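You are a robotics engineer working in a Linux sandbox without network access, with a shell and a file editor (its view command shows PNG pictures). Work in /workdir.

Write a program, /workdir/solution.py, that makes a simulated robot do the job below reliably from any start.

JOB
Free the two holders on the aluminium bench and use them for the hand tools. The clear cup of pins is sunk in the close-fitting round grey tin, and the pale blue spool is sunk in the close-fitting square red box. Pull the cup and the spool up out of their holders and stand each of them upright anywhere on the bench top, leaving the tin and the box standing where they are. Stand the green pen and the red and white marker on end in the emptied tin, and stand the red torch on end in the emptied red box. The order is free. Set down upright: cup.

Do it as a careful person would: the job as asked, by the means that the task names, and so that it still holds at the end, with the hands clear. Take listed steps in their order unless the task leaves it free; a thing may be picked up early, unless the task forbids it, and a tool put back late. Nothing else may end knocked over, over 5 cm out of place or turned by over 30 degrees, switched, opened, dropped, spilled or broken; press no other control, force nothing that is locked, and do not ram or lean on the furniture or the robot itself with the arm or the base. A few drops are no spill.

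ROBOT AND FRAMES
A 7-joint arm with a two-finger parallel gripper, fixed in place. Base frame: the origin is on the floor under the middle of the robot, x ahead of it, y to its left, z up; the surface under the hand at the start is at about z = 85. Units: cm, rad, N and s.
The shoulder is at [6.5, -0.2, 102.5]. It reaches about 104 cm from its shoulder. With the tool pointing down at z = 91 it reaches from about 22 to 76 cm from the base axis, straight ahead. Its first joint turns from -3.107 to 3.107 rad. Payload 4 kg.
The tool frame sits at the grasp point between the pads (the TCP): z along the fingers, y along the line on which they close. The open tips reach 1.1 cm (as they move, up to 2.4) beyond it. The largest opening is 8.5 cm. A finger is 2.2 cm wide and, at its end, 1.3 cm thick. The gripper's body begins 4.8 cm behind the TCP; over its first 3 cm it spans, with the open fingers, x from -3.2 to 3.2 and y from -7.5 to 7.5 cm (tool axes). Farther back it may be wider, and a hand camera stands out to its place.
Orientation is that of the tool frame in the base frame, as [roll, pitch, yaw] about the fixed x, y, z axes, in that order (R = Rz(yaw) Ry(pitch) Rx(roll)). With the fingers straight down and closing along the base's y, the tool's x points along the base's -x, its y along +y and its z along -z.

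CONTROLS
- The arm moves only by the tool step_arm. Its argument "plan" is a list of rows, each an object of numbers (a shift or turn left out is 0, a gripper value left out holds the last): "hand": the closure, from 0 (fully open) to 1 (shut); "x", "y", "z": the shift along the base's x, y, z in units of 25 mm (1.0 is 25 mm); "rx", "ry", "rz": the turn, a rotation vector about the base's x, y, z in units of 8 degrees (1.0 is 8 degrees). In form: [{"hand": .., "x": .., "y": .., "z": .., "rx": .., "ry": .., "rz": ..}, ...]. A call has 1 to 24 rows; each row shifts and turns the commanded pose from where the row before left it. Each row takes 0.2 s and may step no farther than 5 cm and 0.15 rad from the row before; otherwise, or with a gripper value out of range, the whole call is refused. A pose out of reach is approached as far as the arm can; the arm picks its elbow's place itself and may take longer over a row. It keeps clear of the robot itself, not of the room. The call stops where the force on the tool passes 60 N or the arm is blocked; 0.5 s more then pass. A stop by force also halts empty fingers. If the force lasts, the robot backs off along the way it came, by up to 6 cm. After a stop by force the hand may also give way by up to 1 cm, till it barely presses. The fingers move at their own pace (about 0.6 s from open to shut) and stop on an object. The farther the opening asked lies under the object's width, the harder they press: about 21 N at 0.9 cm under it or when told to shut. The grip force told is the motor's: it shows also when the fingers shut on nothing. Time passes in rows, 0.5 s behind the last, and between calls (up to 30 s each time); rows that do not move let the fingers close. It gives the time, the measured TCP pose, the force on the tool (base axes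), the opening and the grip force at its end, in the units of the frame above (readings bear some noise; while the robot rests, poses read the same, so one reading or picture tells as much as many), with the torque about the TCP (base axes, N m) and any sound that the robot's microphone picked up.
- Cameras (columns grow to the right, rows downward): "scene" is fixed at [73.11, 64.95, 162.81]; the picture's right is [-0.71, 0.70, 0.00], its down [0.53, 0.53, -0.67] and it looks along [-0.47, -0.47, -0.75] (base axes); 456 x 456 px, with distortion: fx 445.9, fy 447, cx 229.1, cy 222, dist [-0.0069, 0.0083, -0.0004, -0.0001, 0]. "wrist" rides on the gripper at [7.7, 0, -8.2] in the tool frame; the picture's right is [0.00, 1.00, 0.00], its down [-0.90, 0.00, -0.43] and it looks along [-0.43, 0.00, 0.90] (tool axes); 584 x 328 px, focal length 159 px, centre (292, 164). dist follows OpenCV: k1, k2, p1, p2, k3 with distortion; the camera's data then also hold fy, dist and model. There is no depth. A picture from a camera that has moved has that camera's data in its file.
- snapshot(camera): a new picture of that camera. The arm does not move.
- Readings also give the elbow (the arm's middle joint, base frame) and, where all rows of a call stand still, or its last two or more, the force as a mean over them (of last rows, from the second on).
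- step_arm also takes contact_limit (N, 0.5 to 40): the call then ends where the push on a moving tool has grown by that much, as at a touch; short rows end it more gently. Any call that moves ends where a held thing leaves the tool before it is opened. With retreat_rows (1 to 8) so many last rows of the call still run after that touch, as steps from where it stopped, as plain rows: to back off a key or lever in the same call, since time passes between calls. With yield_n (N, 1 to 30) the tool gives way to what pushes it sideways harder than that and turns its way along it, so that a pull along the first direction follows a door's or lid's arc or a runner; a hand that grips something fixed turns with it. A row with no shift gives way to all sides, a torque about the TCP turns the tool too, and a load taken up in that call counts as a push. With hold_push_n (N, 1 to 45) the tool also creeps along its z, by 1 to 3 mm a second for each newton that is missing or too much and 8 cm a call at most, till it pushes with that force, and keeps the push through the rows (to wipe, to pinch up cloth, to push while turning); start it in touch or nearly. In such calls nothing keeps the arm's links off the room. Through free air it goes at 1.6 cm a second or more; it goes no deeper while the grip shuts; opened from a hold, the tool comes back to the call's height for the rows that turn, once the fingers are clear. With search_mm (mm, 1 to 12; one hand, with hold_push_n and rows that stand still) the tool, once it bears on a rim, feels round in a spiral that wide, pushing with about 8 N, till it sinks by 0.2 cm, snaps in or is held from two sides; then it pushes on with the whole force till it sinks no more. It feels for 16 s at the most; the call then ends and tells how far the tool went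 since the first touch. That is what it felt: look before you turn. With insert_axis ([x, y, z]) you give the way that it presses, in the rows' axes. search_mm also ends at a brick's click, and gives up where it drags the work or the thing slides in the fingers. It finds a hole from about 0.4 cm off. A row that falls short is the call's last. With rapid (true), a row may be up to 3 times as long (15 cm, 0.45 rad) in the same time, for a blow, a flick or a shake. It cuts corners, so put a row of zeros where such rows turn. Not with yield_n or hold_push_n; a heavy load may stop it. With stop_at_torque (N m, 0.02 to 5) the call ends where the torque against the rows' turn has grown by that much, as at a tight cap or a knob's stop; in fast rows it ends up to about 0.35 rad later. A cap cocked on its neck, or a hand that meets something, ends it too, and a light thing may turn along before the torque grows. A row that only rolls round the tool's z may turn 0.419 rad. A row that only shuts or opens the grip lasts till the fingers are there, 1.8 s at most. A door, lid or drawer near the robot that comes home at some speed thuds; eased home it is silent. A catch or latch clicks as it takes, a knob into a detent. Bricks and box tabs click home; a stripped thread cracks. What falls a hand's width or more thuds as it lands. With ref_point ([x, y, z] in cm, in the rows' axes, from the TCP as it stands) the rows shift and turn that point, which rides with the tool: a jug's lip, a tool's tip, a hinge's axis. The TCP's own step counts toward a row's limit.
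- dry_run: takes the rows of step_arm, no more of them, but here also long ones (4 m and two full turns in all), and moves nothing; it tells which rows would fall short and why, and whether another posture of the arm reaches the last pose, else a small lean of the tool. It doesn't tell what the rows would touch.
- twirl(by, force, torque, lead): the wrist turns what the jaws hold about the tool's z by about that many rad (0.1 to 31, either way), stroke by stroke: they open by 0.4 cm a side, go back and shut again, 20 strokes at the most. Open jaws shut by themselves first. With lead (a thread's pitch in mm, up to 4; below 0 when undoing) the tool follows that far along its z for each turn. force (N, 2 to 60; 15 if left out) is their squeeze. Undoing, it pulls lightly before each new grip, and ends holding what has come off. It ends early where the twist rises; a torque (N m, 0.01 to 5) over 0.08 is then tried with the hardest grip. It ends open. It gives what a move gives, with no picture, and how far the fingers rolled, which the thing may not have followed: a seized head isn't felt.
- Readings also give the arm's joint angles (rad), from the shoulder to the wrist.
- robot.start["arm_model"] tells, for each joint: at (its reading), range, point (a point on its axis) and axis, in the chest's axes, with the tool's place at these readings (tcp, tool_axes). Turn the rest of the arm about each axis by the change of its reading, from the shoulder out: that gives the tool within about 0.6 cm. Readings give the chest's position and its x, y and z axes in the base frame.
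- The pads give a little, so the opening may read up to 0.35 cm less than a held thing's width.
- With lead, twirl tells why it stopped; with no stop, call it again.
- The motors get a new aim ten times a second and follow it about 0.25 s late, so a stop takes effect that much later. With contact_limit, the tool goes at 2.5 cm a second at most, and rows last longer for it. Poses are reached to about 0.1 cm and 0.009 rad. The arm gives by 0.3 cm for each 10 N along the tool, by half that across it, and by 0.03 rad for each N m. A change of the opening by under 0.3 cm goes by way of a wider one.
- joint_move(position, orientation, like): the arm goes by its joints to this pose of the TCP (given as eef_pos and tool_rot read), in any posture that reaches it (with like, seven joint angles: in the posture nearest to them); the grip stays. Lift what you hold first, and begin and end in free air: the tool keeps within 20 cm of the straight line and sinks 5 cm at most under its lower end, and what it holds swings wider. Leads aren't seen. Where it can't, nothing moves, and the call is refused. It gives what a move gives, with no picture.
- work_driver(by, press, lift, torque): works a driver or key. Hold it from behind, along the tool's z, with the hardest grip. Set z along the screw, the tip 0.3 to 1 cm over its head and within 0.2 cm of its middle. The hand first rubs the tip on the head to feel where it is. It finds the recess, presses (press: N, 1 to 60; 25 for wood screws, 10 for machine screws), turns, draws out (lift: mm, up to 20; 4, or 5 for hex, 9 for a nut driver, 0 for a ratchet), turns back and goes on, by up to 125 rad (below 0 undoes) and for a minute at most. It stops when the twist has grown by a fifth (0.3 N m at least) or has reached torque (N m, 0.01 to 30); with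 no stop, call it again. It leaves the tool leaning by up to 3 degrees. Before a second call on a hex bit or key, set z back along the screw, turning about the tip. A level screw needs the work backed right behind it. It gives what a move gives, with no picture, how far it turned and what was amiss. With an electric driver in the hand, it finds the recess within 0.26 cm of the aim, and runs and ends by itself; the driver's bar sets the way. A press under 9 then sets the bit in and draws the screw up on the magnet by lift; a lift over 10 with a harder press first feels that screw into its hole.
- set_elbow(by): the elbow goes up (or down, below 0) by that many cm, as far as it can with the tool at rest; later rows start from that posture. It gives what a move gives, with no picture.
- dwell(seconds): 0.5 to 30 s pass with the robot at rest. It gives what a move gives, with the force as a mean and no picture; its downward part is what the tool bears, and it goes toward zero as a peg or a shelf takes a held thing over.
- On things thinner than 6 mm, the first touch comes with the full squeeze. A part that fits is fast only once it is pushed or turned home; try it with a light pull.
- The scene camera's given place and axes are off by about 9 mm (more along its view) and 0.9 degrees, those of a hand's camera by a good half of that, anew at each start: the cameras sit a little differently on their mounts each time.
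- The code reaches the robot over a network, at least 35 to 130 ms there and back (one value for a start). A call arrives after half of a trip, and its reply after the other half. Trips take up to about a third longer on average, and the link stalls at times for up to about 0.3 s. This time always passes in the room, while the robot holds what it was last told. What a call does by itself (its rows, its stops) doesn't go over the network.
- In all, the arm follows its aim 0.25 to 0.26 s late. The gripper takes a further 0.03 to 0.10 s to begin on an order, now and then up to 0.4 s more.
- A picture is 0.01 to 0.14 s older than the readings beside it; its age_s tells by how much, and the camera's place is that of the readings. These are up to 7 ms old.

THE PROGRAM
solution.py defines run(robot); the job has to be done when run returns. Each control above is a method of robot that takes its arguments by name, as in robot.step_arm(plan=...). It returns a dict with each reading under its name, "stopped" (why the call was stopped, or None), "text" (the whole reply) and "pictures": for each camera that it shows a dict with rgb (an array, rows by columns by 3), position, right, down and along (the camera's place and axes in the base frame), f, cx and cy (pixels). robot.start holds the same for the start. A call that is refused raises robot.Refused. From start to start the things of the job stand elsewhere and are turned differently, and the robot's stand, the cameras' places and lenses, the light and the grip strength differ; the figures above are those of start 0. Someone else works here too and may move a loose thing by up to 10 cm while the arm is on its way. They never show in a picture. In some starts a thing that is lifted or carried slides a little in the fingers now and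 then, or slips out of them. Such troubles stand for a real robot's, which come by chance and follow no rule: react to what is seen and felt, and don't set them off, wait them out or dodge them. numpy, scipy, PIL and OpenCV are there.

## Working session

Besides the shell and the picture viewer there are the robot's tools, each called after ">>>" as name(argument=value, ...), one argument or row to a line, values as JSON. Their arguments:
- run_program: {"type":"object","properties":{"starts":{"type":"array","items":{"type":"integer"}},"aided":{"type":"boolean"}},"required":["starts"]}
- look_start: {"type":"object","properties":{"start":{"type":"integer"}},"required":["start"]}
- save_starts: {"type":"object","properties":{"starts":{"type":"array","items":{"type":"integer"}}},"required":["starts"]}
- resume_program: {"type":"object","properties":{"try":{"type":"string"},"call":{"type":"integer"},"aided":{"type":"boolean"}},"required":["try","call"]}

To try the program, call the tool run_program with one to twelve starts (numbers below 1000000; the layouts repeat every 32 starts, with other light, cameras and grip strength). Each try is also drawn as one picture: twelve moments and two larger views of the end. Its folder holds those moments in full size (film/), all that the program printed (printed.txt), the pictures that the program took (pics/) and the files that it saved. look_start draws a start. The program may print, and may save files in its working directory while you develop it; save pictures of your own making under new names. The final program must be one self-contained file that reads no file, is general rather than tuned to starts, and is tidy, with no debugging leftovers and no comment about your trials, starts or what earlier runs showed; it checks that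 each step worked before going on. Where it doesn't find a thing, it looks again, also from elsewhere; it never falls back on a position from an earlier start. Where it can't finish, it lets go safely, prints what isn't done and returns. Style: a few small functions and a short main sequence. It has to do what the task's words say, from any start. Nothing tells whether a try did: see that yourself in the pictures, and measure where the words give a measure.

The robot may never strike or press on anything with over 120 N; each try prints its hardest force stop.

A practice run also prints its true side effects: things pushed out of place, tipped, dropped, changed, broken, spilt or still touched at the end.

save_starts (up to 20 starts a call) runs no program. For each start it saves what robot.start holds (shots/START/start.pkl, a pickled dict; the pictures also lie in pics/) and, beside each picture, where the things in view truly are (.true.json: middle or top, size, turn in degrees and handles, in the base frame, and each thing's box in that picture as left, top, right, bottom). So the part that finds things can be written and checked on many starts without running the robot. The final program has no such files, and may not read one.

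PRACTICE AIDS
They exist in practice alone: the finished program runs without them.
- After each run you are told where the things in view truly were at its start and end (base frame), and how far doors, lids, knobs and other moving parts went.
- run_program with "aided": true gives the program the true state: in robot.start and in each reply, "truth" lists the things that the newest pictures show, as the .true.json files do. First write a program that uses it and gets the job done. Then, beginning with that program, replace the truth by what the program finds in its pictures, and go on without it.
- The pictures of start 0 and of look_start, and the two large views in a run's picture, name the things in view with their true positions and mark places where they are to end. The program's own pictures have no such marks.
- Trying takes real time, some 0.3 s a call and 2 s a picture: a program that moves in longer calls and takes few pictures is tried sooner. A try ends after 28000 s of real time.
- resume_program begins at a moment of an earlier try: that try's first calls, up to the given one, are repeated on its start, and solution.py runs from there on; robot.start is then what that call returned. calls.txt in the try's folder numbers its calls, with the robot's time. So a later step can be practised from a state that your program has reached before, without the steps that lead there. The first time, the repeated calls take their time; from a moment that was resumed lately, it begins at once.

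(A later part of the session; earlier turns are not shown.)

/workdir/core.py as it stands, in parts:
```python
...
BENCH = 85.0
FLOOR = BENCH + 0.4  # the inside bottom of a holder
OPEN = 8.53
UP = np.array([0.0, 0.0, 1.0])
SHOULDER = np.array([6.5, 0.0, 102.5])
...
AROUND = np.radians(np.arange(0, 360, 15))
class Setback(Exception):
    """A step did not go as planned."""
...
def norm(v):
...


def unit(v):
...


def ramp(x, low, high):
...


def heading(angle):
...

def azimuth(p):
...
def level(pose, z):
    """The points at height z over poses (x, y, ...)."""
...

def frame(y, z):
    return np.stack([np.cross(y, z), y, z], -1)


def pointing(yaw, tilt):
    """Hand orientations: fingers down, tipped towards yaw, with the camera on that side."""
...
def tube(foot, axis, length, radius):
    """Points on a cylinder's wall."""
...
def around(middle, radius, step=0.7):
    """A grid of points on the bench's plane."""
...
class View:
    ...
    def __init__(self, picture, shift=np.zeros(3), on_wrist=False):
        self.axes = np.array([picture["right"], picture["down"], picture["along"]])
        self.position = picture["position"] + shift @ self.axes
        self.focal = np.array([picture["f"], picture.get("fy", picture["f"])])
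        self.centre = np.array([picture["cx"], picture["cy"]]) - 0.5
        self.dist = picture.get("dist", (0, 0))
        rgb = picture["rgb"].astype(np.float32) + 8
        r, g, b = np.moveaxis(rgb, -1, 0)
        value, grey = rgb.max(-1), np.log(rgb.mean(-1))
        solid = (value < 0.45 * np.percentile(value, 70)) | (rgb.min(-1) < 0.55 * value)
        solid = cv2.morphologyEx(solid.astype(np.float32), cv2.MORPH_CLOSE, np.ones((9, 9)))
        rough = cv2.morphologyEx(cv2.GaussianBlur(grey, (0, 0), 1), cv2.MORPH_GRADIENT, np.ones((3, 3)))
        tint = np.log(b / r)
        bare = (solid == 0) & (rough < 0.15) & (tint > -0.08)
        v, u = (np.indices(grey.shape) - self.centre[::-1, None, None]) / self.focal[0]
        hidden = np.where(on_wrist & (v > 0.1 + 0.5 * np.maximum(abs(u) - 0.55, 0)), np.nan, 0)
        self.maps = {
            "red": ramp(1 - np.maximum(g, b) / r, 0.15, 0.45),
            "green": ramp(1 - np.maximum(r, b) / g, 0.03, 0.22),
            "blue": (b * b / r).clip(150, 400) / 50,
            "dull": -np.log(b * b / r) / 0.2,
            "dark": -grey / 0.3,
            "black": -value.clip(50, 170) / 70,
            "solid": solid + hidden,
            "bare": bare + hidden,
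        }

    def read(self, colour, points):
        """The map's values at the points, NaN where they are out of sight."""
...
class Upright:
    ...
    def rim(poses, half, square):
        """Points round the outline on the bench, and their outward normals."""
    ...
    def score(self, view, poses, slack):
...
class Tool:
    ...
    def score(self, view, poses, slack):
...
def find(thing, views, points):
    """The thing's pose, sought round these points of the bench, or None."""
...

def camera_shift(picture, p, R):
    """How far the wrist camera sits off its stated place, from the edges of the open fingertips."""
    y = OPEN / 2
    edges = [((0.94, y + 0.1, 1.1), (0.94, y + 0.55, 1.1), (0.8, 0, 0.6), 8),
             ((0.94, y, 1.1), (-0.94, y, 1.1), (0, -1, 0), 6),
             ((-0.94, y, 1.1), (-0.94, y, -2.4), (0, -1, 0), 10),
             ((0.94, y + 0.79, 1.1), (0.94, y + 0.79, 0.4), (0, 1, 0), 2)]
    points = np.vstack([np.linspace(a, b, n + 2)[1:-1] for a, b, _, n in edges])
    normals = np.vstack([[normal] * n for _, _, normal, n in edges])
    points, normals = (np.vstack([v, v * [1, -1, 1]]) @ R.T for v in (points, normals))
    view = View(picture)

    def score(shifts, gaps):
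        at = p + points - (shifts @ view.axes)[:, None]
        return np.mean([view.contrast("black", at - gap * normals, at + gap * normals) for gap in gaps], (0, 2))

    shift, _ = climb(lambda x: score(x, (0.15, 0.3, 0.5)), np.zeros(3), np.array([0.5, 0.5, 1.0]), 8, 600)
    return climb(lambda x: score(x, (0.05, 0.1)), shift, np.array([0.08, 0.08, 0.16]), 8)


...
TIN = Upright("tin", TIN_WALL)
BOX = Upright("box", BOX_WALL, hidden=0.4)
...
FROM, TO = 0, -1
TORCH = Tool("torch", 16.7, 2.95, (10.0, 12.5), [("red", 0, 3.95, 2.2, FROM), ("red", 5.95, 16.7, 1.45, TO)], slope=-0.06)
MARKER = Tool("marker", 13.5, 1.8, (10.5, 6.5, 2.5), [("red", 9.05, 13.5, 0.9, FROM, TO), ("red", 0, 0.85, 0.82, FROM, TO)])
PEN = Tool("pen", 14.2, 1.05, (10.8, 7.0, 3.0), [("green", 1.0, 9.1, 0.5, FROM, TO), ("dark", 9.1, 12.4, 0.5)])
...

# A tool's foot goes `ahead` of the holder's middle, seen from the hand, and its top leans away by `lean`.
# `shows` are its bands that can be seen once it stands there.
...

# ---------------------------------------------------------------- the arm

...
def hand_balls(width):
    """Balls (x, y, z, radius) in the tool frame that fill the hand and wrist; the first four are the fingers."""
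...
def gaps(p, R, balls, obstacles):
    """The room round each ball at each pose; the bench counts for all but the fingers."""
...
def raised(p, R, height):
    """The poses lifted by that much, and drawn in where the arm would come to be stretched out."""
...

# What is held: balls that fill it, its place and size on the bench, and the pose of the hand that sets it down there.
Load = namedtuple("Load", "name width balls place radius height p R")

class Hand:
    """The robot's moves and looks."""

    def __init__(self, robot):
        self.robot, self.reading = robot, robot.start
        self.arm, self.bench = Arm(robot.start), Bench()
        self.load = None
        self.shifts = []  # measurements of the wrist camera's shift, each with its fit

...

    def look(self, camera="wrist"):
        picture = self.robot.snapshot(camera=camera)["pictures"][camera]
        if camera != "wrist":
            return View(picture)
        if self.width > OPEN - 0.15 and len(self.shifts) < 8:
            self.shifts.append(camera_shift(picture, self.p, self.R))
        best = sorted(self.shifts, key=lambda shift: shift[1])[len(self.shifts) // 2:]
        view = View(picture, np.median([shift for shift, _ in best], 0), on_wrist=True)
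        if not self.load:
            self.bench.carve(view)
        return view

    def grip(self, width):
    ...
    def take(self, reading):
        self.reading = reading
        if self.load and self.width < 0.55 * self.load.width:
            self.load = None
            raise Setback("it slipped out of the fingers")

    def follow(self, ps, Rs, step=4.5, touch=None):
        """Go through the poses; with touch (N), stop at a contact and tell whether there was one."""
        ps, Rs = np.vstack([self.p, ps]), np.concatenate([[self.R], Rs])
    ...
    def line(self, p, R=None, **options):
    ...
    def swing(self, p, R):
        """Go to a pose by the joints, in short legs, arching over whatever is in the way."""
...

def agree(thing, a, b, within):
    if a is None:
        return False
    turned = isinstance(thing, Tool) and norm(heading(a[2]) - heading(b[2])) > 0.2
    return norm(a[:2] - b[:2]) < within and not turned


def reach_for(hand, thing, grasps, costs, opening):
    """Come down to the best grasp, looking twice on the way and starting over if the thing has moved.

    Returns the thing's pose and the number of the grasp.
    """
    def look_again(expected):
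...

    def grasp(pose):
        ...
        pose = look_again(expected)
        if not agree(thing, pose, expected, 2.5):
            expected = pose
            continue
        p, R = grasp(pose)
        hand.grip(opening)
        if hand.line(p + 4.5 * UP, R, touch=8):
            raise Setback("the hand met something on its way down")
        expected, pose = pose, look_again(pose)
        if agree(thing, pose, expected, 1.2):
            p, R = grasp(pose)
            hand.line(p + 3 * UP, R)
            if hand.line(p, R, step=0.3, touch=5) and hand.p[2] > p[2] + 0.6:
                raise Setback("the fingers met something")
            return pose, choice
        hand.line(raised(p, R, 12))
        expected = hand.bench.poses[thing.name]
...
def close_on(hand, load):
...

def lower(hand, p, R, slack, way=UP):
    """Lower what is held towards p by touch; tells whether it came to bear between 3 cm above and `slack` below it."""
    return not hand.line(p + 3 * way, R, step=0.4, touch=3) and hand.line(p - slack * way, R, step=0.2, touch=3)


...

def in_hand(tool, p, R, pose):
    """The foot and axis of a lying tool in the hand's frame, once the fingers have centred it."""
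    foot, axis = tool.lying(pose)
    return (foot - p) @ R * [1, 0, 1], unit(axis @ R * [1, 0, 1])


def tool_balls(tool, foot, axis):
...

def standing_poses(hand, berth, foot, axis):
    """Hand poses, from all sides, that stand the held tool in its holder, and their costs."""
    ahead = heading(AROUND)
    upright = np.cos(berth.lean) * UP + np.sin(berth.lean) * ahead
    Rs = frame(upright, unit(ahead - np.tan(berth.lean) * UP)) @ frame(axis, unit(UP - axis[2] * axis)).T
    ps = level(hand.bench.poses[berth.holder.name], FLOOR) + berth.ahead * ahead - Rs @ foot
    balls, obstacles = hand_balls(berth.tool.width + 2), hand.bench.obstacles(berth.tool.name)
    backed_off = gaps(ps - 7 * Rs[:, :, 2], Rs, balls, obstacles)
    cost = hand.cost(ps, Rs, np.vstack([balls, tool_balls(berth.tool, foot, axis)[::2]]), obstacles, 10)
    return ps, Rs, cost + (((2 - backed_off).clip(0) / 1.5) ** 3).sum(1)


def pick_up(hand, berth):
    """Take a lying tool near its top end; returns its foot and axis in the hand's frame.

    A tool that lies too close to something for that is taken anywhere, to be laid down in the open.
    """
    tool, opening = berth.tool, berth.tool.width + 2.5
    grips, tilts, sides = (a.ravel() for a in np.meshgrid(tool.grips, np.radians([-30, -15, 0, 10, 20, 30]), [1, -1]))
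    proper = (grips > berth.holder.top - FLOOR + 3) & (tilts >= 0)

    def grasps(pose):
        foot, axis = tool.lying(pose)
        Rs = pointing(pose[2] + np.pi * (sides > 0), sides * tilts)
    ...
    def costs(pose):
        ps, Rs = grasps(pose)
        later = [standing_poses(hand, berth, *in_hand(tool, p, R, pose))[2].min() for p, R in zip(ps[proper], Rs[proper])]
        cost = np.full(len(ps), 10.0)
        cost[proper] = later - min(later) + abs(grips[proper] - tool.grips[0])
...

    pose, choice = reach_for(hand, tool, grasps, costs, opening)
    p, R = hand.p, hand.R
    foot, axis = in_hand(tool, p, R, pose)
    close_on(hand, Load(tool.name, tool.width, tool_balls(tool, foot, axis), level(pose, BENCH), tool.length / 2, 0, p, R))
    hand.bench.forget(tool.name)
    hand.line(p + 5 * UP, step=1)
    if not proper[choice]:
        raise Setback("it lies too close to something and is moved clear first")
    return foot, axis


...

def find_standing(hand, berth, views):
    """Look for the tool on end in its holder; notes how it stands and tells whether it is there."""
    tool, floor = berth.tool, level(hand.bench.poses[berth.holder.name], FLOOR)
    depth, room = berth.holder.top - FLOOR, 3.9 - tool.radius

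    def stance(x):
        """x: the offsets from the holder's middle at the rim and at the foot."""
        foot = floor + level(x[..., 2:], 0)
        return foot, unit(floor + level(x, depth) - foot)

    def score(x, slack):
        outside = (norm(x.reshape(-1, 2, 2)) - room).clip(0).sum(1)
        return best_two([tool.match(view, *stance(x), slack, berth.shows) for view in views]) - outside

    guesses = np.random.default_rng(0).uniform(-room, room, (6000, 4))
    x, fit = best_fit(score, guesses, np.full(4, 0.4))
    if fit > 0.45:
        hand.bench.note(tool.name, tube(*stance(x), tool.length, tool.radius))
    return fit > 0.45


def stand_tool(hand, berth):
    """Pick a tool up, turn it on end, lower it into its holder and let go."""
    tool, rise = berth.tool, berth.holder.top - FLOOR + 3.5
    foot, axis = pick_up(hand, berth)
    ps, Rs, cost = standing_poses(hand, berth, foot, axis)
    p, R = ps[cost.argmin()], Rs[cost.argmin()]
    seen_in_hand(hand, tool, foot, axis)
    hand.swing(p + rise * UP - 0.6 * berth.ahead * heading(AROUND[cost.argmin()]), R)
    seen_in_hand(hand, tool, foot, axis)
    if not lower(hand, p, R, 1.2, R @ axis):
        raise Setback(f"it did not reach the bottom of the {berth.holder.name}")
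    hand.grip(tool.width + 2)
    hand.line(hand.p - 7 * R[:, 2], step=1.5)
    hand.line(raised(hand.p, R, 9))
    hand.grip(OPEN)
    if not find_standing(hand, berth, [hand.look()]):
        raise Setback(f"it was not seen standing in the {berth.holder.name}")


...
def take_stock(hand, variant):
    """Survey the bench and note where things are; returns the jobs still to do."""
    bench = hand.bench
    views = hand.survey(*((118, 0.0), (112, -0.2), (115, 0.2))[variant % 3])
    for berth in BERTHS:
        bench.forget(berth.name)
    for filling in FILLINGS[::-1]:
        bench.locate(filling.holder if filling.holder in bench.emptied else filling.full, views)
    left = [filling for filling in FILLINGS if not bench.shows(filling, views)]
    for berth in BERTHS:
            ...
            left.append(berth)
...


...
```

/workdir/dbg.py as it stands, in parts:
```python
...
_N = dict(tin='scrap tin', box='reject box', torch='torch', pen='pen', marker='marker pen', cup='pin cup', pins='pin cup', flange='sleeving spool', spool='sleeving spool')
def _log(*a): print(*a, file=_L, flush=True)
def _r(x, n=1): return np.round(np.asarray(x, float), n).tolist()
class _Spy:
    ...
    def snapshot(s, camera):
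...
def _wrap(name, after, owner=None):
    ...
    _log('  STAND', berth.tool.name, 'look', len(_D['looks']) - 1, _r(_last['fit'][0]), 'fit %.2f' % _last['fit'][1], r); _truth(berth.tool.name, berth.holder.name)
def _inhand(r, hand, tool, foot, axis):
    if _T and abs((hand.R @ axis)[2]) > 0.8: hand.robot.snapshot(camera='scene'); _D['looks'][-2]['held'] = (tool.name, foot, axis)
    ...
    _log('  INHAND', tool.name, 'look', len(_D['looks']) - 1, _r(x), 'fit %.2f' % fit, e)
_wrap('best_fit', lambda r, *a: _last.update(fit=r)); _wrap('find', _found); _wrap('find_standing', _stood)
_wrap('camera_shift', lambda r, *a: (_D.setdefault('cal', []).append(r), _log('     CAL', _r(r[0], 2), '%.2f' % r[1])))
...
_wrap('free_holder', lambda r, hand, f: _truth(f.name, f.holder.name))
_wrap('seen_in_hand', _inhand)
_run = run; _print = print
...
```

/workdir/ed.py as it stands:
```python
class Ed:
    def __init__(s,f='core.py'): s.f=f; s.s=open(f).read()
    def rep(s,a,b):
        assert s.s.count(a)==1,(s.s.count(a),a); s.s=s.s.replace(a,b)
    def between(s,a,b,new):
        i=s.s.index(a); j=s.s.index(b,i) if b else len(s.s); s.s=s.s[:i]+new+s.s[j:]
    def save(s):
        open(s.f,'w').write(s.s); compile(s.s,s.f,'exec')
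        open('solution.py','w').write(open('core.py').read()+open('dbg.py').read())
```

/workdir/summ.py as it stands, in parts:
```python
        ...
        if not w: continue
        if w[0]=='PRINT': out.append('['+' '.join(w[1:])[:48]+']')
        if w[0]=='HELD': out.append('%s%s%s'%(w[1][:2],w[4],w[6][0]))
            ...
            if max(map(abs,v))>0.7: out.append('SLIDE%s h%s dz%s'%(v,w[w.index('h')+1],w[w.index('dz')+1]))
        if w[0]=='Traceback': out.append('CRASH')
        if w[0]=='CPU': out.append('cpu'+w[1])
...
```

View /workdir/pics/z.png

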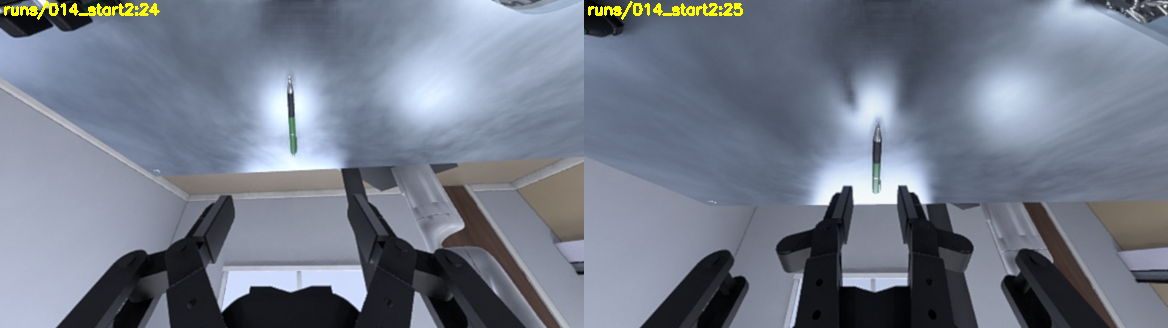

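```bash
cd /workdir && cp core.py core_v2.py && python - <<'EOF'
from ed import Ed
e=Ed()
e.rep('''        bare = (solid == 0) & (rough < 0.15) & (tint > -0.08)
''','''        ahead = np.s_[:len(grey) // 2, grey.shape[1] // 3:-grey.shape[1] // 3]
        odd = (rough > 0.12) | ((tint < np.median(tint[ahead][value[ahead] < 245]) - 0.17) & (value < 235))
''')
e.rep('tint = np.log(b / r)','tint = cv2.GaussianBlur(np.log(b / r), (0, 0), 1)')
e.rep('"bare": bare + hidden,','"bare": np.where(solid, -0.75, np.where(odd, -2, 1)) + hidden,')
e.rep('''def frame(y, z):''','''def about_up(angles):
    return Rotation.from_rotvec(np.outer(angles, UP)).as_matrix()


def frame(y, z):''')
e.between("# A tool's foot goes","# ---------------------------------------------------------------- the arm",'''# A tool enters its holder at one of `entries` ahead of the middle, as seen from the hand, with its top leaning
# away by `lean`. It then goes `press` farther, to rest on the rim. `shows` are the bands to be seen afterwards.
Berth = namedtuple("Berth", "name tool holder entries press lean shows")
BERTHS = (Berth("torch", TORCH, BOX, (0, -1.3, 1.3), 0, 0, [("red", 11.5, 16.7, 1.45, TO)]),
          Berth("pen", PEN, TIN, (1.0, 0), 1.4, 0.16, [("green", 4.0, 9.1, 0.5, TO), PEN.bands[1]]),
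          Berth("marker", MARKER, TIN, (-1.2, 0), 0, 0, MARKER.bands[:1]))


class Bench:
    """What is known to stand on the bench: the job's things, and clutter carved out of the pictures."""

    def __init__(self):
        self.poses, self.clouds = {}, {"robot": tube(level(SHOULDER, 75), UP, 33, 5.5)}
        self.last_held, self.emptied, self.upright = {}, set(), set()
        self.cells = around(SHOULDER, 90, 1.25)
        self.bare = np.zeros(len(self.cells), bool)
        self.to_ours = np.full(len(self.cells), np.inf)
        self.voxels = self.cells[:, None] + np.arange(0.5, 20, 1.5)[:, None] * UP
        self.solid = np.zeros(self.voxels.shape[:2], int)
        self.empty = np.zeros(self.voxels.shape[:2], bool)

    def carve(self, view):
        seen = view.read("solid", self.voxels)
        self.solid += seen > 0.5
        self.empty |= seen < 0.5

    def map_top(self, views):
        self.bare = np.nansum([view.read("bare", self.cells) for view in views], 0) > 0

    def note(self, name, cloud):
        self.clouds[name] = cloud
        self.to_ours = np.minimum(self.to_ours, flat_gap(self.cells, cloud))

    def forget(self, name):
        self.clouds.pop(name, None)
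        self.poses.pop(name, None)

    def others(self, name):
        return np.vstack([cloud for other, cloud in self.clouds.items() if other != name])

    def locate(self, thing, views, near=SHOULDER, within=90, steady=0.0):
        """Look for the thing where no other is, and note it. A known pose within `steady` of the new one is kept."""
        points = around(near, within)
        pose = find(thing, views, points[flat_gap(points, self.others(thing.name)) > 1.2])
        if pose is not None:
            if not agree(thing, self.poses.get(thing.name), pose, steady):
                self.poses[thing.name] = pose
            self.note(thing.name, thing.cloud(self.poses[thing.name]))
        return pose

    def shows(self, filling, views):
        """Whether the cup or spool is seen upright on the bench, where it left the fingers."""
        if filling.holder in self.emptied and filling.name not in self.upright:
            place = self.last_held[filling.name]
            pose = find(filling.alone, views, around(place, 4))
            if pose is not None:
                self.upright.add(filling.name)
            self.note(filling.name, tube(level(place if pose is None else pose, BENCH), UP, filling.height, filling.width / 2))
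        return filling.name in self.upright

    def obstacles(self, left_out=None):
        stacked = np.logical_and.accumulate((self.solid > 1) & ~self.empty, 1) & (self.to_ours > 3.8)[:, None]
        return cKDTree(np.vstack([self.voxels[stacked], self.others(left_out)]))

    def crowding(self, points, radius, left_out):
        """For each row of points, a cost for coming near clutter, an edge or another thing."""
        taken = np.vstack([self.cells[~self.bare & (self.to_ours > 2.5)], self.others(left_out)])
        return 40 * ramp(flat_gap(points, taken).min(1) - radius, 4, 0)

    def hindrance(self, spots, radius):
        """A cost for standing a thing where it would be in the hand's way later."""
        cost = np.zeros(len(spots))
        for name, cloud in self.clouds.items():
            cost += (1 if name in ("tin", "box", "cup") else 6) * ramp(flat_gap(spots, cloud) - radius, 15, 3) ** 2
            if name in ("tin", "box"):
                cost += 4 * ramp(flat_gap(spots, np.linspace(cloud.mean(0), SHOULDER, 30)) - radius, 15, 3)
        return cost


''')
e.rep('''def about_up(angles):''','''def flat_gap(points, cloud):
    """How far each point is from the cloud, seen from above."""
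    return cKDTree(cloud[:, :2]).query(points[..., :2])[0]


def about_up(angles):''')
ag=e.s[e.s.index('def agree('):e.s.index('def reach_for')]
e.rep(ag,''); e.rep('def camera_shift',ag+'def camera_shift')
e.between('# What is held: balls','class Hand','''# What is held: the balls that fill it, and hand poses that would set it down, with their costs.
Load = namedtuple("Load", "name width balls ps Rs costs")


''')
e.between('    def look(self','        if self.width > OPEN','''    def look(self):
        picture = self.robot.snapshot(camera="wrist")["pictures"]["wrist"]
''')
e.rep('''        if not self.load:
            self.bench.carve(view)
''','''        self.bench.carve(view)
''')
e.rep('''        self.reading = reading
        if self.load and self.width < 0.55 * self.load.width:
            self.load = None
            raise Setback("it slipped out of the fingers")
''','''        self.reading = reading
        if self.load:
            self.bench.last_held[self.load.name] = self.p
            if self.width < 0.55 * self.load.width:
                self.load = None
                raise Setback("it slipped out of the fingers")
''')
e.rep('''        return hand.bench.locate(thing, [hand.look()], expected, 14)
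''','''        view = hand.look()
        pose = hand.bench.locate(thing, [view], expected, 14)
        return expected if pose is None and sure and thing.score(view, expected[None], 0.4)[0] > 0.25 else pose
''')
e.rep('def look_again(expected):','def look_again(expected, sure=False):')
e.rep('pose, look_again(pose)','pose, look_again(pose, sure=True)')
e.between('def lower(','def in_hand','''def lower(hand, p, R, slack):
    """Lower what is held by touch; tells whether it came to bear between 3 cm above p and `slack` below it."""
    if hand.p[2] > p[2] + 3.5 and hand.line(p + 3 * UP, R, step=0.4, touch=3):
        return False
    return hand.line(p - slack * UP, R, step=0.2, touch=3)


def set_down(hand):
    """Put what is held on a bare spot of the bench, and rise clear of it."""
    load = hand.load
    for _ in range(4):
        p, R = load.ps[load.costs.argmin()], load.Rs[load.costs.argmin()]
        load.costs[norm(load.ps - p) < 6] += 100
        with suppress(OutOfReach):
            if norm(hand.p - p) > 4:
                hand.swing(p + 8 * UP, R)
            if lower(hand, p, R, 2.5):
                break
            hand.line(p + 8 * UP)
    else:
        hand.line(level(hand.p, BENCH), step=0.2, touch=3)
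    hand.grip(load.width + 2.5)
    hand.line(hand.p + 5 * UP, step=1.5)
    hand.line(raised(hand.p, hand.R, 6))


def filling_load(hand, filling, place):
    """The cup or spool between the fingers, with the spots round its holder that it can be carried straight to."""
    bench, radius, p, R = hand.bench, filling.width / 2, hand.p - (FLOOR - BENCH) * UP, hand.R
    spots = np.vstack([place + distance * heading(AROUND) for distance in (12.5, 14.5, 17, 20, 23)])
    turns = about_up(azimuth(spots) - azimuth(place))
    ps, Rs = spots + turns @ (p - place), turns @ R
    ways = np.linspace(place + 8 * unit(spots - place), spots, 8, axis=1)
    costs = bench.crowding(ways, radius, filling.holder.name) + bench.hindrance(spots, radius) + 0.1 * norm(spots - place)
    costs += hand.cost(ps, Rs, hand_balls(OPEN), bench.obstacles(), 8)
    return Load(filling.name, filling.width, np.array([[*((place + radius * UP - p) @ R), radius]]), ps, Rs, costs)


def free_holder(hand, filling):
    """Pull the cup or the spool out of its holder, carry it low, and stand it on the bench."""
    bench, holder = hand.bench, filling.holder
    rise = holder.top - FLOOR + 2
    yaws, tilts = (a.ravel() for a in np.meshgrid(AROUND, np.radians([0, 10, 20, 30, 40, 50])))
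    Rs = pointing(yaws, tilts)
    Rs, tilts = np.concatenate([Rs, Rs * [-1, -1, 1]]), np.tile(tilts, 2)

    def grasps(pose):
        return np.tile(level(pose, FLOOR + filling.grip), (len(Rs), 1)), Rs

    def costs(pose):
        return hand.cost(*grasps(pose), hand_balls(OPEN), bench.obstacles(holder.name), rise + 1) + 8 * tilts

    pose, _ = reach_for(hand, filling.full, grasps, costs, OPEN)
    load = filling_load(hand, filling, level(pose, BENCH))
    close_on(hand, load)
    start, goal, goal_R = hand.p, load.ps[load.costs.argmin()], load.Rs[load.costs.argmin()]
    pull = start + np.r_[np.linspace(0.8, rise, 10), rise][:, None] * UP
    clear = pull[-1] + 10.5 * unit((goal - start) * [1, 1, 0])
    try:
        hand.follow([*pull, clear, clear, goal + 2 * UP], [hand.R] * 13 + [goal_R], step=3)
    finally:
        if norm((hand.p - start)[:2]) > 4:
            bench.emptied.add(holder)
            bench.note(holder.name, holder.cloud(pose))
    set_down(hand)
    views = [hand.look()]
    bench.locate(holder, views, pose, 3, steady=0.8)
    if not bench.shows(filling, views):
        raise Setback("it was not seen upright on the bench")


''')
e.between('def standing_poses','def pick_up','''def tool_load(hand, tool, pose):
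    """The tool between the fingers, with ways of laying it down that leave its top end easy to take."""
    place, balls = level(pose, BENCH), tool_balls(tool, *in_hand(tool, hand.p, hand.R, pose))
    spots = np.vstack([place] + [place + distance * heading(AROUND[::2]) for distance in (5, 10, 16)])
    spots, angles = np.repeat(spots, 8, 0), np.tile(AROUND[::3] - np.pi, len(spots))
    ps, Rs = spots + about_up(angles) @ (hand.p - place), about_up(angles) @ hand.R
    body = ps[:, None] + balls[:, :3] @ Rs.transpose(0, 2, 1)
    costs = hand.bench.crowding(body, tool.radius, tool.name) + 0.1 * norm(spots - place) + 0.5 * abs(angles)
    for p, R in (ps, Rs), (level(body[:, -2], hand.p[2]), pointing(pose[2] + angles, 0)):
        costs += hand.cost(p, R, hand_balls(tool.width + 2.5), hand.bench.obstacles(tool.name), 8)
    return Load(tool.name, tool.width, balls, ps, Rs, costs)


def standing_poses(hand, berth, foot, axis):
    """Hand poses, from all sides, that stand the held tool in its holder, and their costs."""
    ahead = heading(AROUND)
    upright = np.cos(berth.lean) * UP + np.sin(berth.lean) * ahead
    Rs = frame(upright, unit(ahead - np.tan(berth.lean) * UP)) @ frame(axis, unit(UP - axis[2] * axis)).T
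    ps = level(hand.bench.poses[berth.holder.name], FLOOR) + (berth.entries[0] + berth.press) * ahead - Rs @ foot
    balls, obstacles = hand_balls(berth.tool.width + 2), hand.bench.obstacles(berth.name)
    backed_off = gaps(ps - 7 * Rs[:, :, 2], Rs, balls, obstacles)
    cost = hand.cost(ps, Rs, np.vstack([balls, tool_balls(berth.tool, foot, axis)[::2]]), obstacles, 10)
    return ps, Rs, cost + (((2 - backed_off).clip(0) / 1.5) ** 3).sum(1)


''')
e.between('''    p, R = hand.p, hand.R
    foot, axis = in_hand''','def find_standing','''    foot, axis = in_hand(tool, hand.p, hand.R, pose)
    close_on(hand, tool_load(hand, tool, pose))
    hand.bench.forget(tool.name)
    hand.line(hand.p + 5 * UP, step=1)
    if not proper[choice]:
        raise Setback("its top end is hard to get at, so it is laid elsewhere first")
    return foot, axis


''')
e.rep('A tool that lies too close to something for that is taken anywhere, to be laid down in the open.','A tool whose top end is out of reach or too close to something is taken anywhere, to be laid down better.')
e.between('def stand_tool','    hand.grip(tool.width + 2)','''def insert(hand, berth, p, R, ahead):
    """Lower the held tool past its holder's rim and onto the bottom; tells whether it got there."""
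    over = (berth.holder.top - FLOOR + 3) * UP
    entries = [p + (entry - berth.entries[0] - berth.press) * ahead for entry in berth.entries]
    hand.swing(entries[0] + over, R)
    for entry in entries:
        hand.line(entry + over, R)
        if not hand.line(entry + 2.5 * UP, R, step=0.4, touch=3):
            hand.line(entry + berth.press * ahead + 2.5 * UP, R, step=0.3)
            return lower(hand, entry + berth.press * ahead, R, 1.2)
        if hand.p[2] < p[2] + 3.5:
            return True
        hand.line(entry + over, R)
    return False


def stand_tool(hand, berth):
    """Pick a tool up, turn it on end, lower it into its holder and let go."""
    tool = berth.tool
    ps, Rs, cost = standing_poses(hand, berth, *pick_up(hand, berth))
    best, R = cost.argmin(), Rs[cost.argmin()]
    if not insert(hand, berth, ps[best], R, heading(AROUND[best])):
        raise Setback(f"it did not reach the bottom of the {berth.holder.name}")
''')
e.rep('''    for berth in BERTHS:
        bench.forget(berth.name)
''','''    bench.map_top(views)
    for berth in BERTHS:
        bench.forget(berth.name)
''')
e.rep('else filling.full, views)','else filling.full, views, steady=1.2)')
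e.save()
d=Ed('dbg.py')
d.between('def _inhand',"_wrap('best_fit'",'''def _inhand(hand):
    t = _T.get(_N[hand.load.name]); b = hand.load.balls
    if not t: return
    hand.robot.snapshot(camera='wrist'); t = _T.get(_N[hand.load.name])
    c = (np.array(t['centre']) - hand.p) @ hand.R
    _log('  SLIDE', hand.load.name, _r(c - b[:, :3].mean(0)), 'h %.1f' % (t['foot_top_z'][1] - t['foot_top_z'][0]), 'dz %.1f' % (t['foot_top_z'][0] - (hand.p + hand.R @ b[0, :3])[2]))
''')
d.rep("_wrap('seen_in_hand', _inhand)","_wrap('swing', lambda r, hand, p, R: hand.load and abs(R[2, 0]) > 0.6 and _inhand(hand), Hand); _wrap('insert', lambda r, hand, b, p, *a: _log('  INSERT', b.name, r, '%.1f' % (hand.p[2] - p[2])))")
d.save()
EOF
python -c "import core" && sed -i "s/        if w\[0\]=='Traceback'/        if w[0]=='INSERT' and (w[2]!='True' or abs(float(w[3]))>0.8): out.append('ins'+w[3])\n&/; s/' '.join(w\[1:\])\[:48\]/' '.join(w[1:]).replace('its top end is hard to get at, so it is laid elsewhere first','aux').replace('it slipped out of the fingers','slip')[:44]/" summ.py; grep -n "def obstacles" core.py; grep -n "obstacles(" core.py | head -20
```

```text
388:    def obstacles(self, left_out=None):
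388:    def obstacles(self, left_out=None):
553:        balls, obstacles = hand_balls(self.width), self.bench.obstacles()
684:    costs += hand.cost(ps, Rs, hand_balls(OPEN), bench.obstacles(), 8)
700:        return hand.cost(*grasps(pose), hand_balls(OPEN), bench.obstacles(holder.name), rise + 1) + 8 * tilts
740:        costs += hand.cost(p, R, hand_balls(tool.width + 2.5), hand.bench.obstacles(tool.name), 8)
750:    balls, obstacles = hand_balls(berth.tool.width + 2), hand.bench.obstacles(berth.name)
777:        return cost + hand.cost(ps, Rs, hand_balls(opening), hand.bench.obstacles(tool.name), 5)
```

>>> run_program(
  starts=[2,3,9,13,29,18],
  aided=true,
)

```text
start 2: the program ran to its end; ended at 450 s after 230 calls; force stops 0; side effects: none; picture: runs/015_start2/film.png
truly, at the start (base frame, cm): pin cup middle [33.7, 37.1, 89.7], turned -45.0 degrees; aluminium bench top top [40.0, 44.0, 85.0], turned -45.0 degrees; sleeving spool middle [49.2, 31.4, 90.1], turned -45.0 degrees; marker pen middle [42.0, 61.0, 85.9], turned 47.0 degrees; scrap tin middle [33.7, 37.1, 88.5], turned -45.0 degrees; pen middle [2.1, 46.3, 85.5], turned 43.0 degrees; torch middle [26.4, 19.4, 87.2], turned 113.0 degrees; reject box middle [49.2, 31.4, 87.9], turned -45.0 degrees
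truly, at the end (base frame, cm): pin cup middle [40.0, 47.9, 89.3], turned -44.0 degrees; aluminium bench top top [40.0, 44.0, 85.0], turned -45.0 degrees; sleeving spool middle [66.6, 21.5, 89.7], turned -62.0 degrees; marker pen middle [32.7, 37.1, 92.1], turned -16.0 degrees; scrap tin middle [34.2, 36.7, 88.5], turned -45.0 degrees; pen middle [36.8, 35.1, 92.4], turned -34.0 degrees; torch middle [49.4, 31.1, 93.6], turned 120.0 degrees; reject box middle [49.2, 31.4, 87.9], turned -45.0 degrees; pressed parts dish middle [65.4, 8.8, 85.4], turned -45.0 degrees
truly, parts that move: hopper lid turns from 0 (shut) to 112 (open) degrees: -0 at the start, -0 to -0 on the way, -0 at the end; shake button slides from 0 (shut) to 4 (open) mm: -0 at the start, -0 to -0 on the way, -0 at the end; feed button slides from 0 (shut) to 4 (open) mm: -0 at the start, -0 to -0 on the way, -0 at the end; backlight button slides from 0 (shut) to 4 (open) mm: -0 at the start, -0 to -0 on the way, -0 at the end
pen: it slipped out of the fingers
pen: its top end is hard to get at, so it is laid elsewhere first
marker: its top end is hard to get at, so it is laid elsewhere first
Done.

start 3: the program ran to its end; ended at 265 s after 139 calls; force stops 0; side effects: none; picture: runs/015_start3/film.png
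truly, at the start (base frame, cm): pin cup middle [36.8, 41.0, 89.7], turned -45.0 degrees; sleeving spool middle [52.3, 35.4, 90.1], turned -45.0 degrees; marker pen middle [21.2, 37.5, 85.9], turned -159.0 degrees; scrap tin middle [36.8, 41.0, 88.5], turned -45.0 degrees; pen middle [3.5, 49.6, 85.5], turned 62.0 degrees; torch middle [36.6, 20.0, 87.2], turned 79.0 degrees; reject box middle [52.3, 35.4, 87.9], turned -45.0 degrees; hopper lid middle [16.8, 75.2, 99.0], turned to -0.0 degrees (shut 0.0, open 112.0); backlight button middle [5.4, 73.8, 88.4], slid to -0.0 (shut 0.0, open 0.4)
truly, at the end (base frame, cm): pin cup middle [22.7, 55.0, 89.3], turned -29.0 degrees; aluminium bench top top [47.0, 44.0, 85.0], turned -45.0 degrees; sleeving spool middle [46.4, 13.2, 89.7], turned -64.0 degrees; marker pen middle [35.8, 41.4, 92.1], turned -13.0 degrees; scrap tin middle [37.3, 40.7, 88.5], turned -44.0 degrees; pen middle [39.9, 39.2, 92.4], turned -13.0 degrees; torch middle [52.4, 35.1, 93.6], turned 114.0 degrees; reject box middle [52.3, 35.4, 87.9], turned -45.0 degrees; pressed parts dish middle [72.5, 8.9, 85.4], turned -45.0 degrees
truly, parts that move: hopper lid turns from 0 (shut) to 112 (open) degrees: -0 at the start, -0 to -0 on the way, -0 at the end; backlight button slides from 0 (shut) to 4 (open) mm: -0 at the start, -0 to -0 on the way, -0 at the end; shake button slides from 0 (shut) to 4 (open) mm: -0 at the start, -0 to -0 on the way, -0 at the end; feed button slides from 0 (shut) to 4 (open) mm: -0 at the start, -0 to -0 on the way, -0 at the end
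Done.

start 9: the program ran to its end; ended at 324 s after 172 calls; force stops 0; side effects: none; picture: runs/015_start9/film.png
truly, at the start (base frame, cm): pin cup middle [42.4, 35.4, 89.7], turned -45.0 degrees; aluminium bench top top [47.0, 44.0, 85.0], turned -45.0 degrees; sleeving spool middle [58.0, 29.7, 90.1], turned -45.0 degrees; marker pen middle [44.9, 60.6, 85.9], turned 120.0 degrees; scrap tin middle [42.4, 35.4, 88.5], turned -45.0 degrees; pen middle [25.7, 30.5, 85.5], turned 82.0 degrees; torch middle [62.7, -5.1, 87.2], turned 8.0 degrees; reject box middle [58.0, 29.7, 87.9], turned -45.0 degrees; pressed parts dish middle [72.5, 8.9, 85.4], turned -45.0 degrees
truly, at the end (base frame, cm): pin cup middle [42.5, 20.9, 89.3], turned -59.0 degrees; aluminium bench top top [47.0, 44.0, 85.0], turned -45.0 degrees; sleeving spool middle [57.7, 15.0, 89.7], turned -58.0 degrees; marker pen middle [43.1, 34.3, 92.1], turned 122.0 degrees; scrap tin middle [42.2, 35.7, 88.5], turned -45.0 degrees; pen middle [40.8, 38.4, 92.4], turned 118.0 degrees; torch middle [58.1, 29.7, 93.6], turned 59.0 degrees; reject box middle [57.8, 29.6, 87.9], turned -45.0 degrees; hopper lid middle [16.8, 75.2, 99.0], turned to -0.0 degrees (shut 0.0, open 112.0)
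truly, parts that move: hopper lid turns from 0 (shut) to 112 (open) degrees: -0 at the start, -0 to -0 on the way, -0 at the end; shake button slides from 0 (shut) to 4 (open) mm: -0 at the start, -0 to -0 on the way, -0 at the end; backlight button slides from 0 (shut) to 4 (open) mm: -0 at the start, -0 to -0 on the way, -0 at the end; feed button slides from 0 (shut) to 4 (open) mm: -0 at the start, -0 to -0 on the way, -0 at the end
marker: its top end is hard to get at, so it is laid elsewhere first
Done.

start 13: the program ran to its end; ended at 334 s after 175 calls; force stops 0; side effects: none; picture: runs/015_start13/film.png
truly, at the start (base frame, cm): pin cup middle [51.6, 26.2, 89.7], turned -45.0 degrees; aluminium bench top top [47.0, 44.0, 85.0], turned -45.0 degrees; sleeving spool middle [67.2, 20.5, 90.1], turned -45.0 degrees; marker pen middle [38.0, 59.6, 85.9], turned 75.0 degrees; scrap tin middle [51.6, 26.2, 88.5], turned -45.0 degrees; pen middle [30.5, 19.7, 85.5], turned -39.0 degrees; torch middle [61.7, -11.7, 87.2], turned 150.0 degrees; reject box middle [67.2, 20.5, 87.9], turned -45.0 degrees
truly, at the end (base frame, cm): pin cup middle [45.7, 3.9, 89.3], turned -69.0 degrees; aluminium bench top top [47.0, 44.0, 85.0], turned -45.0 degrees; sleeving spool middle [56.8, 10.2, 89.7], turned -52.0 degrees; marker pen middle [50.6, 26.7, 92.1], turned -28.0 degrees; scrap tin middle [51.9, 25.6, 88.5], turned -43.0 degrees; pen middle [53.2, 22.9, 92.4], turned -52.0 degrees; torch middle [66.8, 20.8, 93.6], turned -46.0 degrees; reject box middle [67.1, 20.4, 87.9], turned -45.0 degrees; pressed parts dish middle [72.5, 8.8, 85.4], turned -45.0 degrees
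truly, parts that move: hopper lid turns from 0 (shut) to 112 (open) degrees: -0 at the start, -0 to -0 on the way, -0 at the end; backlight button slides from 0 (shut) to 4 (open) mm: -0 at the start, -0 to -0 on the way, -0 at the end; shake button slides from 0 (shut) to 4 (open) mm: -0 at the start, -0 to -0 on the way, -0 at the end; feed button slides from 0 (shut) to 4 (open) mm: -0 at the start, -0 to -0 on the way, -0 at the end
marker: its top end is hard to get at, so it is laid elsewhere first
Done.

start 29: the program ran to its end; ended at 438 s after 223 calls; force stops 0; side effects: none; picture: runs/015_start29/film.png
truly, at the start (base frame, cm): pin cup middle [45.0, 30.9, 89.7], turned -45.0 degrees; aluminium bench top top [50.5, 47.5, 85.0], turned -45.0 degrees; sleeving spool middle [60.6, 25.3, 90.1], turned -45.0 degrees; marker pen middle [55.8, 51.1, 85.9], turned 12.0 degrees; scrap tin middle [45.0, 30.9, 88.5], turned -45.0 degrees; pen middle [25.8, 28.1, 85.5], turned 40.0 degrees; torch middle [53.3, 2.0, 87.2], turned -155.0 degrees; reject box middle [60.6, 25.3, 87.9], turned -45.0 degrees
truly, at the end (base frame, cm): pin cup middle [45.1, 16.6, 89.3], turned -61.0 degrees; aluminium bench top top [50.5, 47.5, 85.0], turned -45.0 degrees; sleeving spool middle [63.9, 13.1, 89.7], turned -57.0 degrees; marker pen middle [45.6, 29.8, 92.1], turned 127.0 degrees; scrap tin middle [44.8, 31.3, 88.5], turned -44.0 degrees; pen middle [43.5, 34.0, 92.4], turned 117.0 degrees; torch middle [60.5, 25.2, 93.6], turned -48.0 degrees; reject box middle [60.6, 25.3, 87.9], turned -45.0 degrees; backlight button middle [8.9, 77.3, 88.4], slid to -0.0 (shut 0.0, open 0.4)
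truly, parts that move: hopper lid turns from 0 (shut) to 112 (open) degrees: -0 at the start, -0 to -0 on the way, -0 at the end; backlight button slides from 0 (shut) to 4 (open) mm: -0 at the start, -0 to -0 on the way, -0 at the end
marker: its top end is hard to get at, so it is laid elsewhere first
marker: it slipped out of the fingers
marker: its top end is hard to get at, so it is laid elsewhere first
Done.

start 18: the program ran to its end; ended at 308 s after 158 calls; force stops 0; side effects: none; picture: runs/015_start18/film.png
truly, at the start (base frame, cm): pin cup middle [49.5, 35.4, 89.7], turned -45.0 degrees; aluminium bench top top [47.0, 44.0, 85.0], turned -45.0 degrees; sleeving spool middle [65.0, 29.7, 90.1], turned -45.0 degrees; marker pen middle [32.4, 71.1, 85.9], turned 68.0 degrees; scrap tin middle [49.5, 35.4, 88.5], turned -45.0 degrees; pen middle [28.6, 33.4, 85.5], turned -79.0 degrees; torch middle [43.8, 14.2, 87.2], turned 130.0 degrees; reject box middle [65.0, 29.7, 87.9], turned -45.0 degrees
truly, at the end (base frame, cm): pin cup middle [45.0, 51.7, 89.3], turned -31.0 degrees; aluminium bench top top [47.0, 44.0, 85.0], turned -45.0 degrees; sleeving spool middle [60.7, 45.9, 89.7], turned -32.0 degrees; marker pen middle [48.4, 35.8, 92.1], turned -61.0 degrees; scrap tin middle [49.9, 35.6, 88.5], turned -47.0 degrees; pen middle [52.6, 36.9, 92.4], turned 31.0 degrees; torch middle [64.9, 29.2, 93.6], turned 39.0 degrees; reject box middle [65.0, 29.7, 87.9], turned -45.0 degrees; pressed parts dish middle [72.5, 8.9, 85.4], turned -45.0 degrees
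truly, parts that move: hopper lid turns from 0 (shut) to 112 (open) degrees: -0 at the start, -0 to -0 on the way, -0 at the end; backlight button slides from 0 (shut) to 4 (open) mm: -0 at the start, -0 to -0 on the way, -0 at the end; shake button slides from 0 (shut) to 4 (open) mm: -0 at the start, -0 to -0 on the way, -0 at the end; feed button slides from 0 (shut) to 4 (open) mm: -0 at the start, -0 to -0 on the way, -0 at the end
marker: its top end is hard to get at, so it is laid elsewhere first
Done.
```

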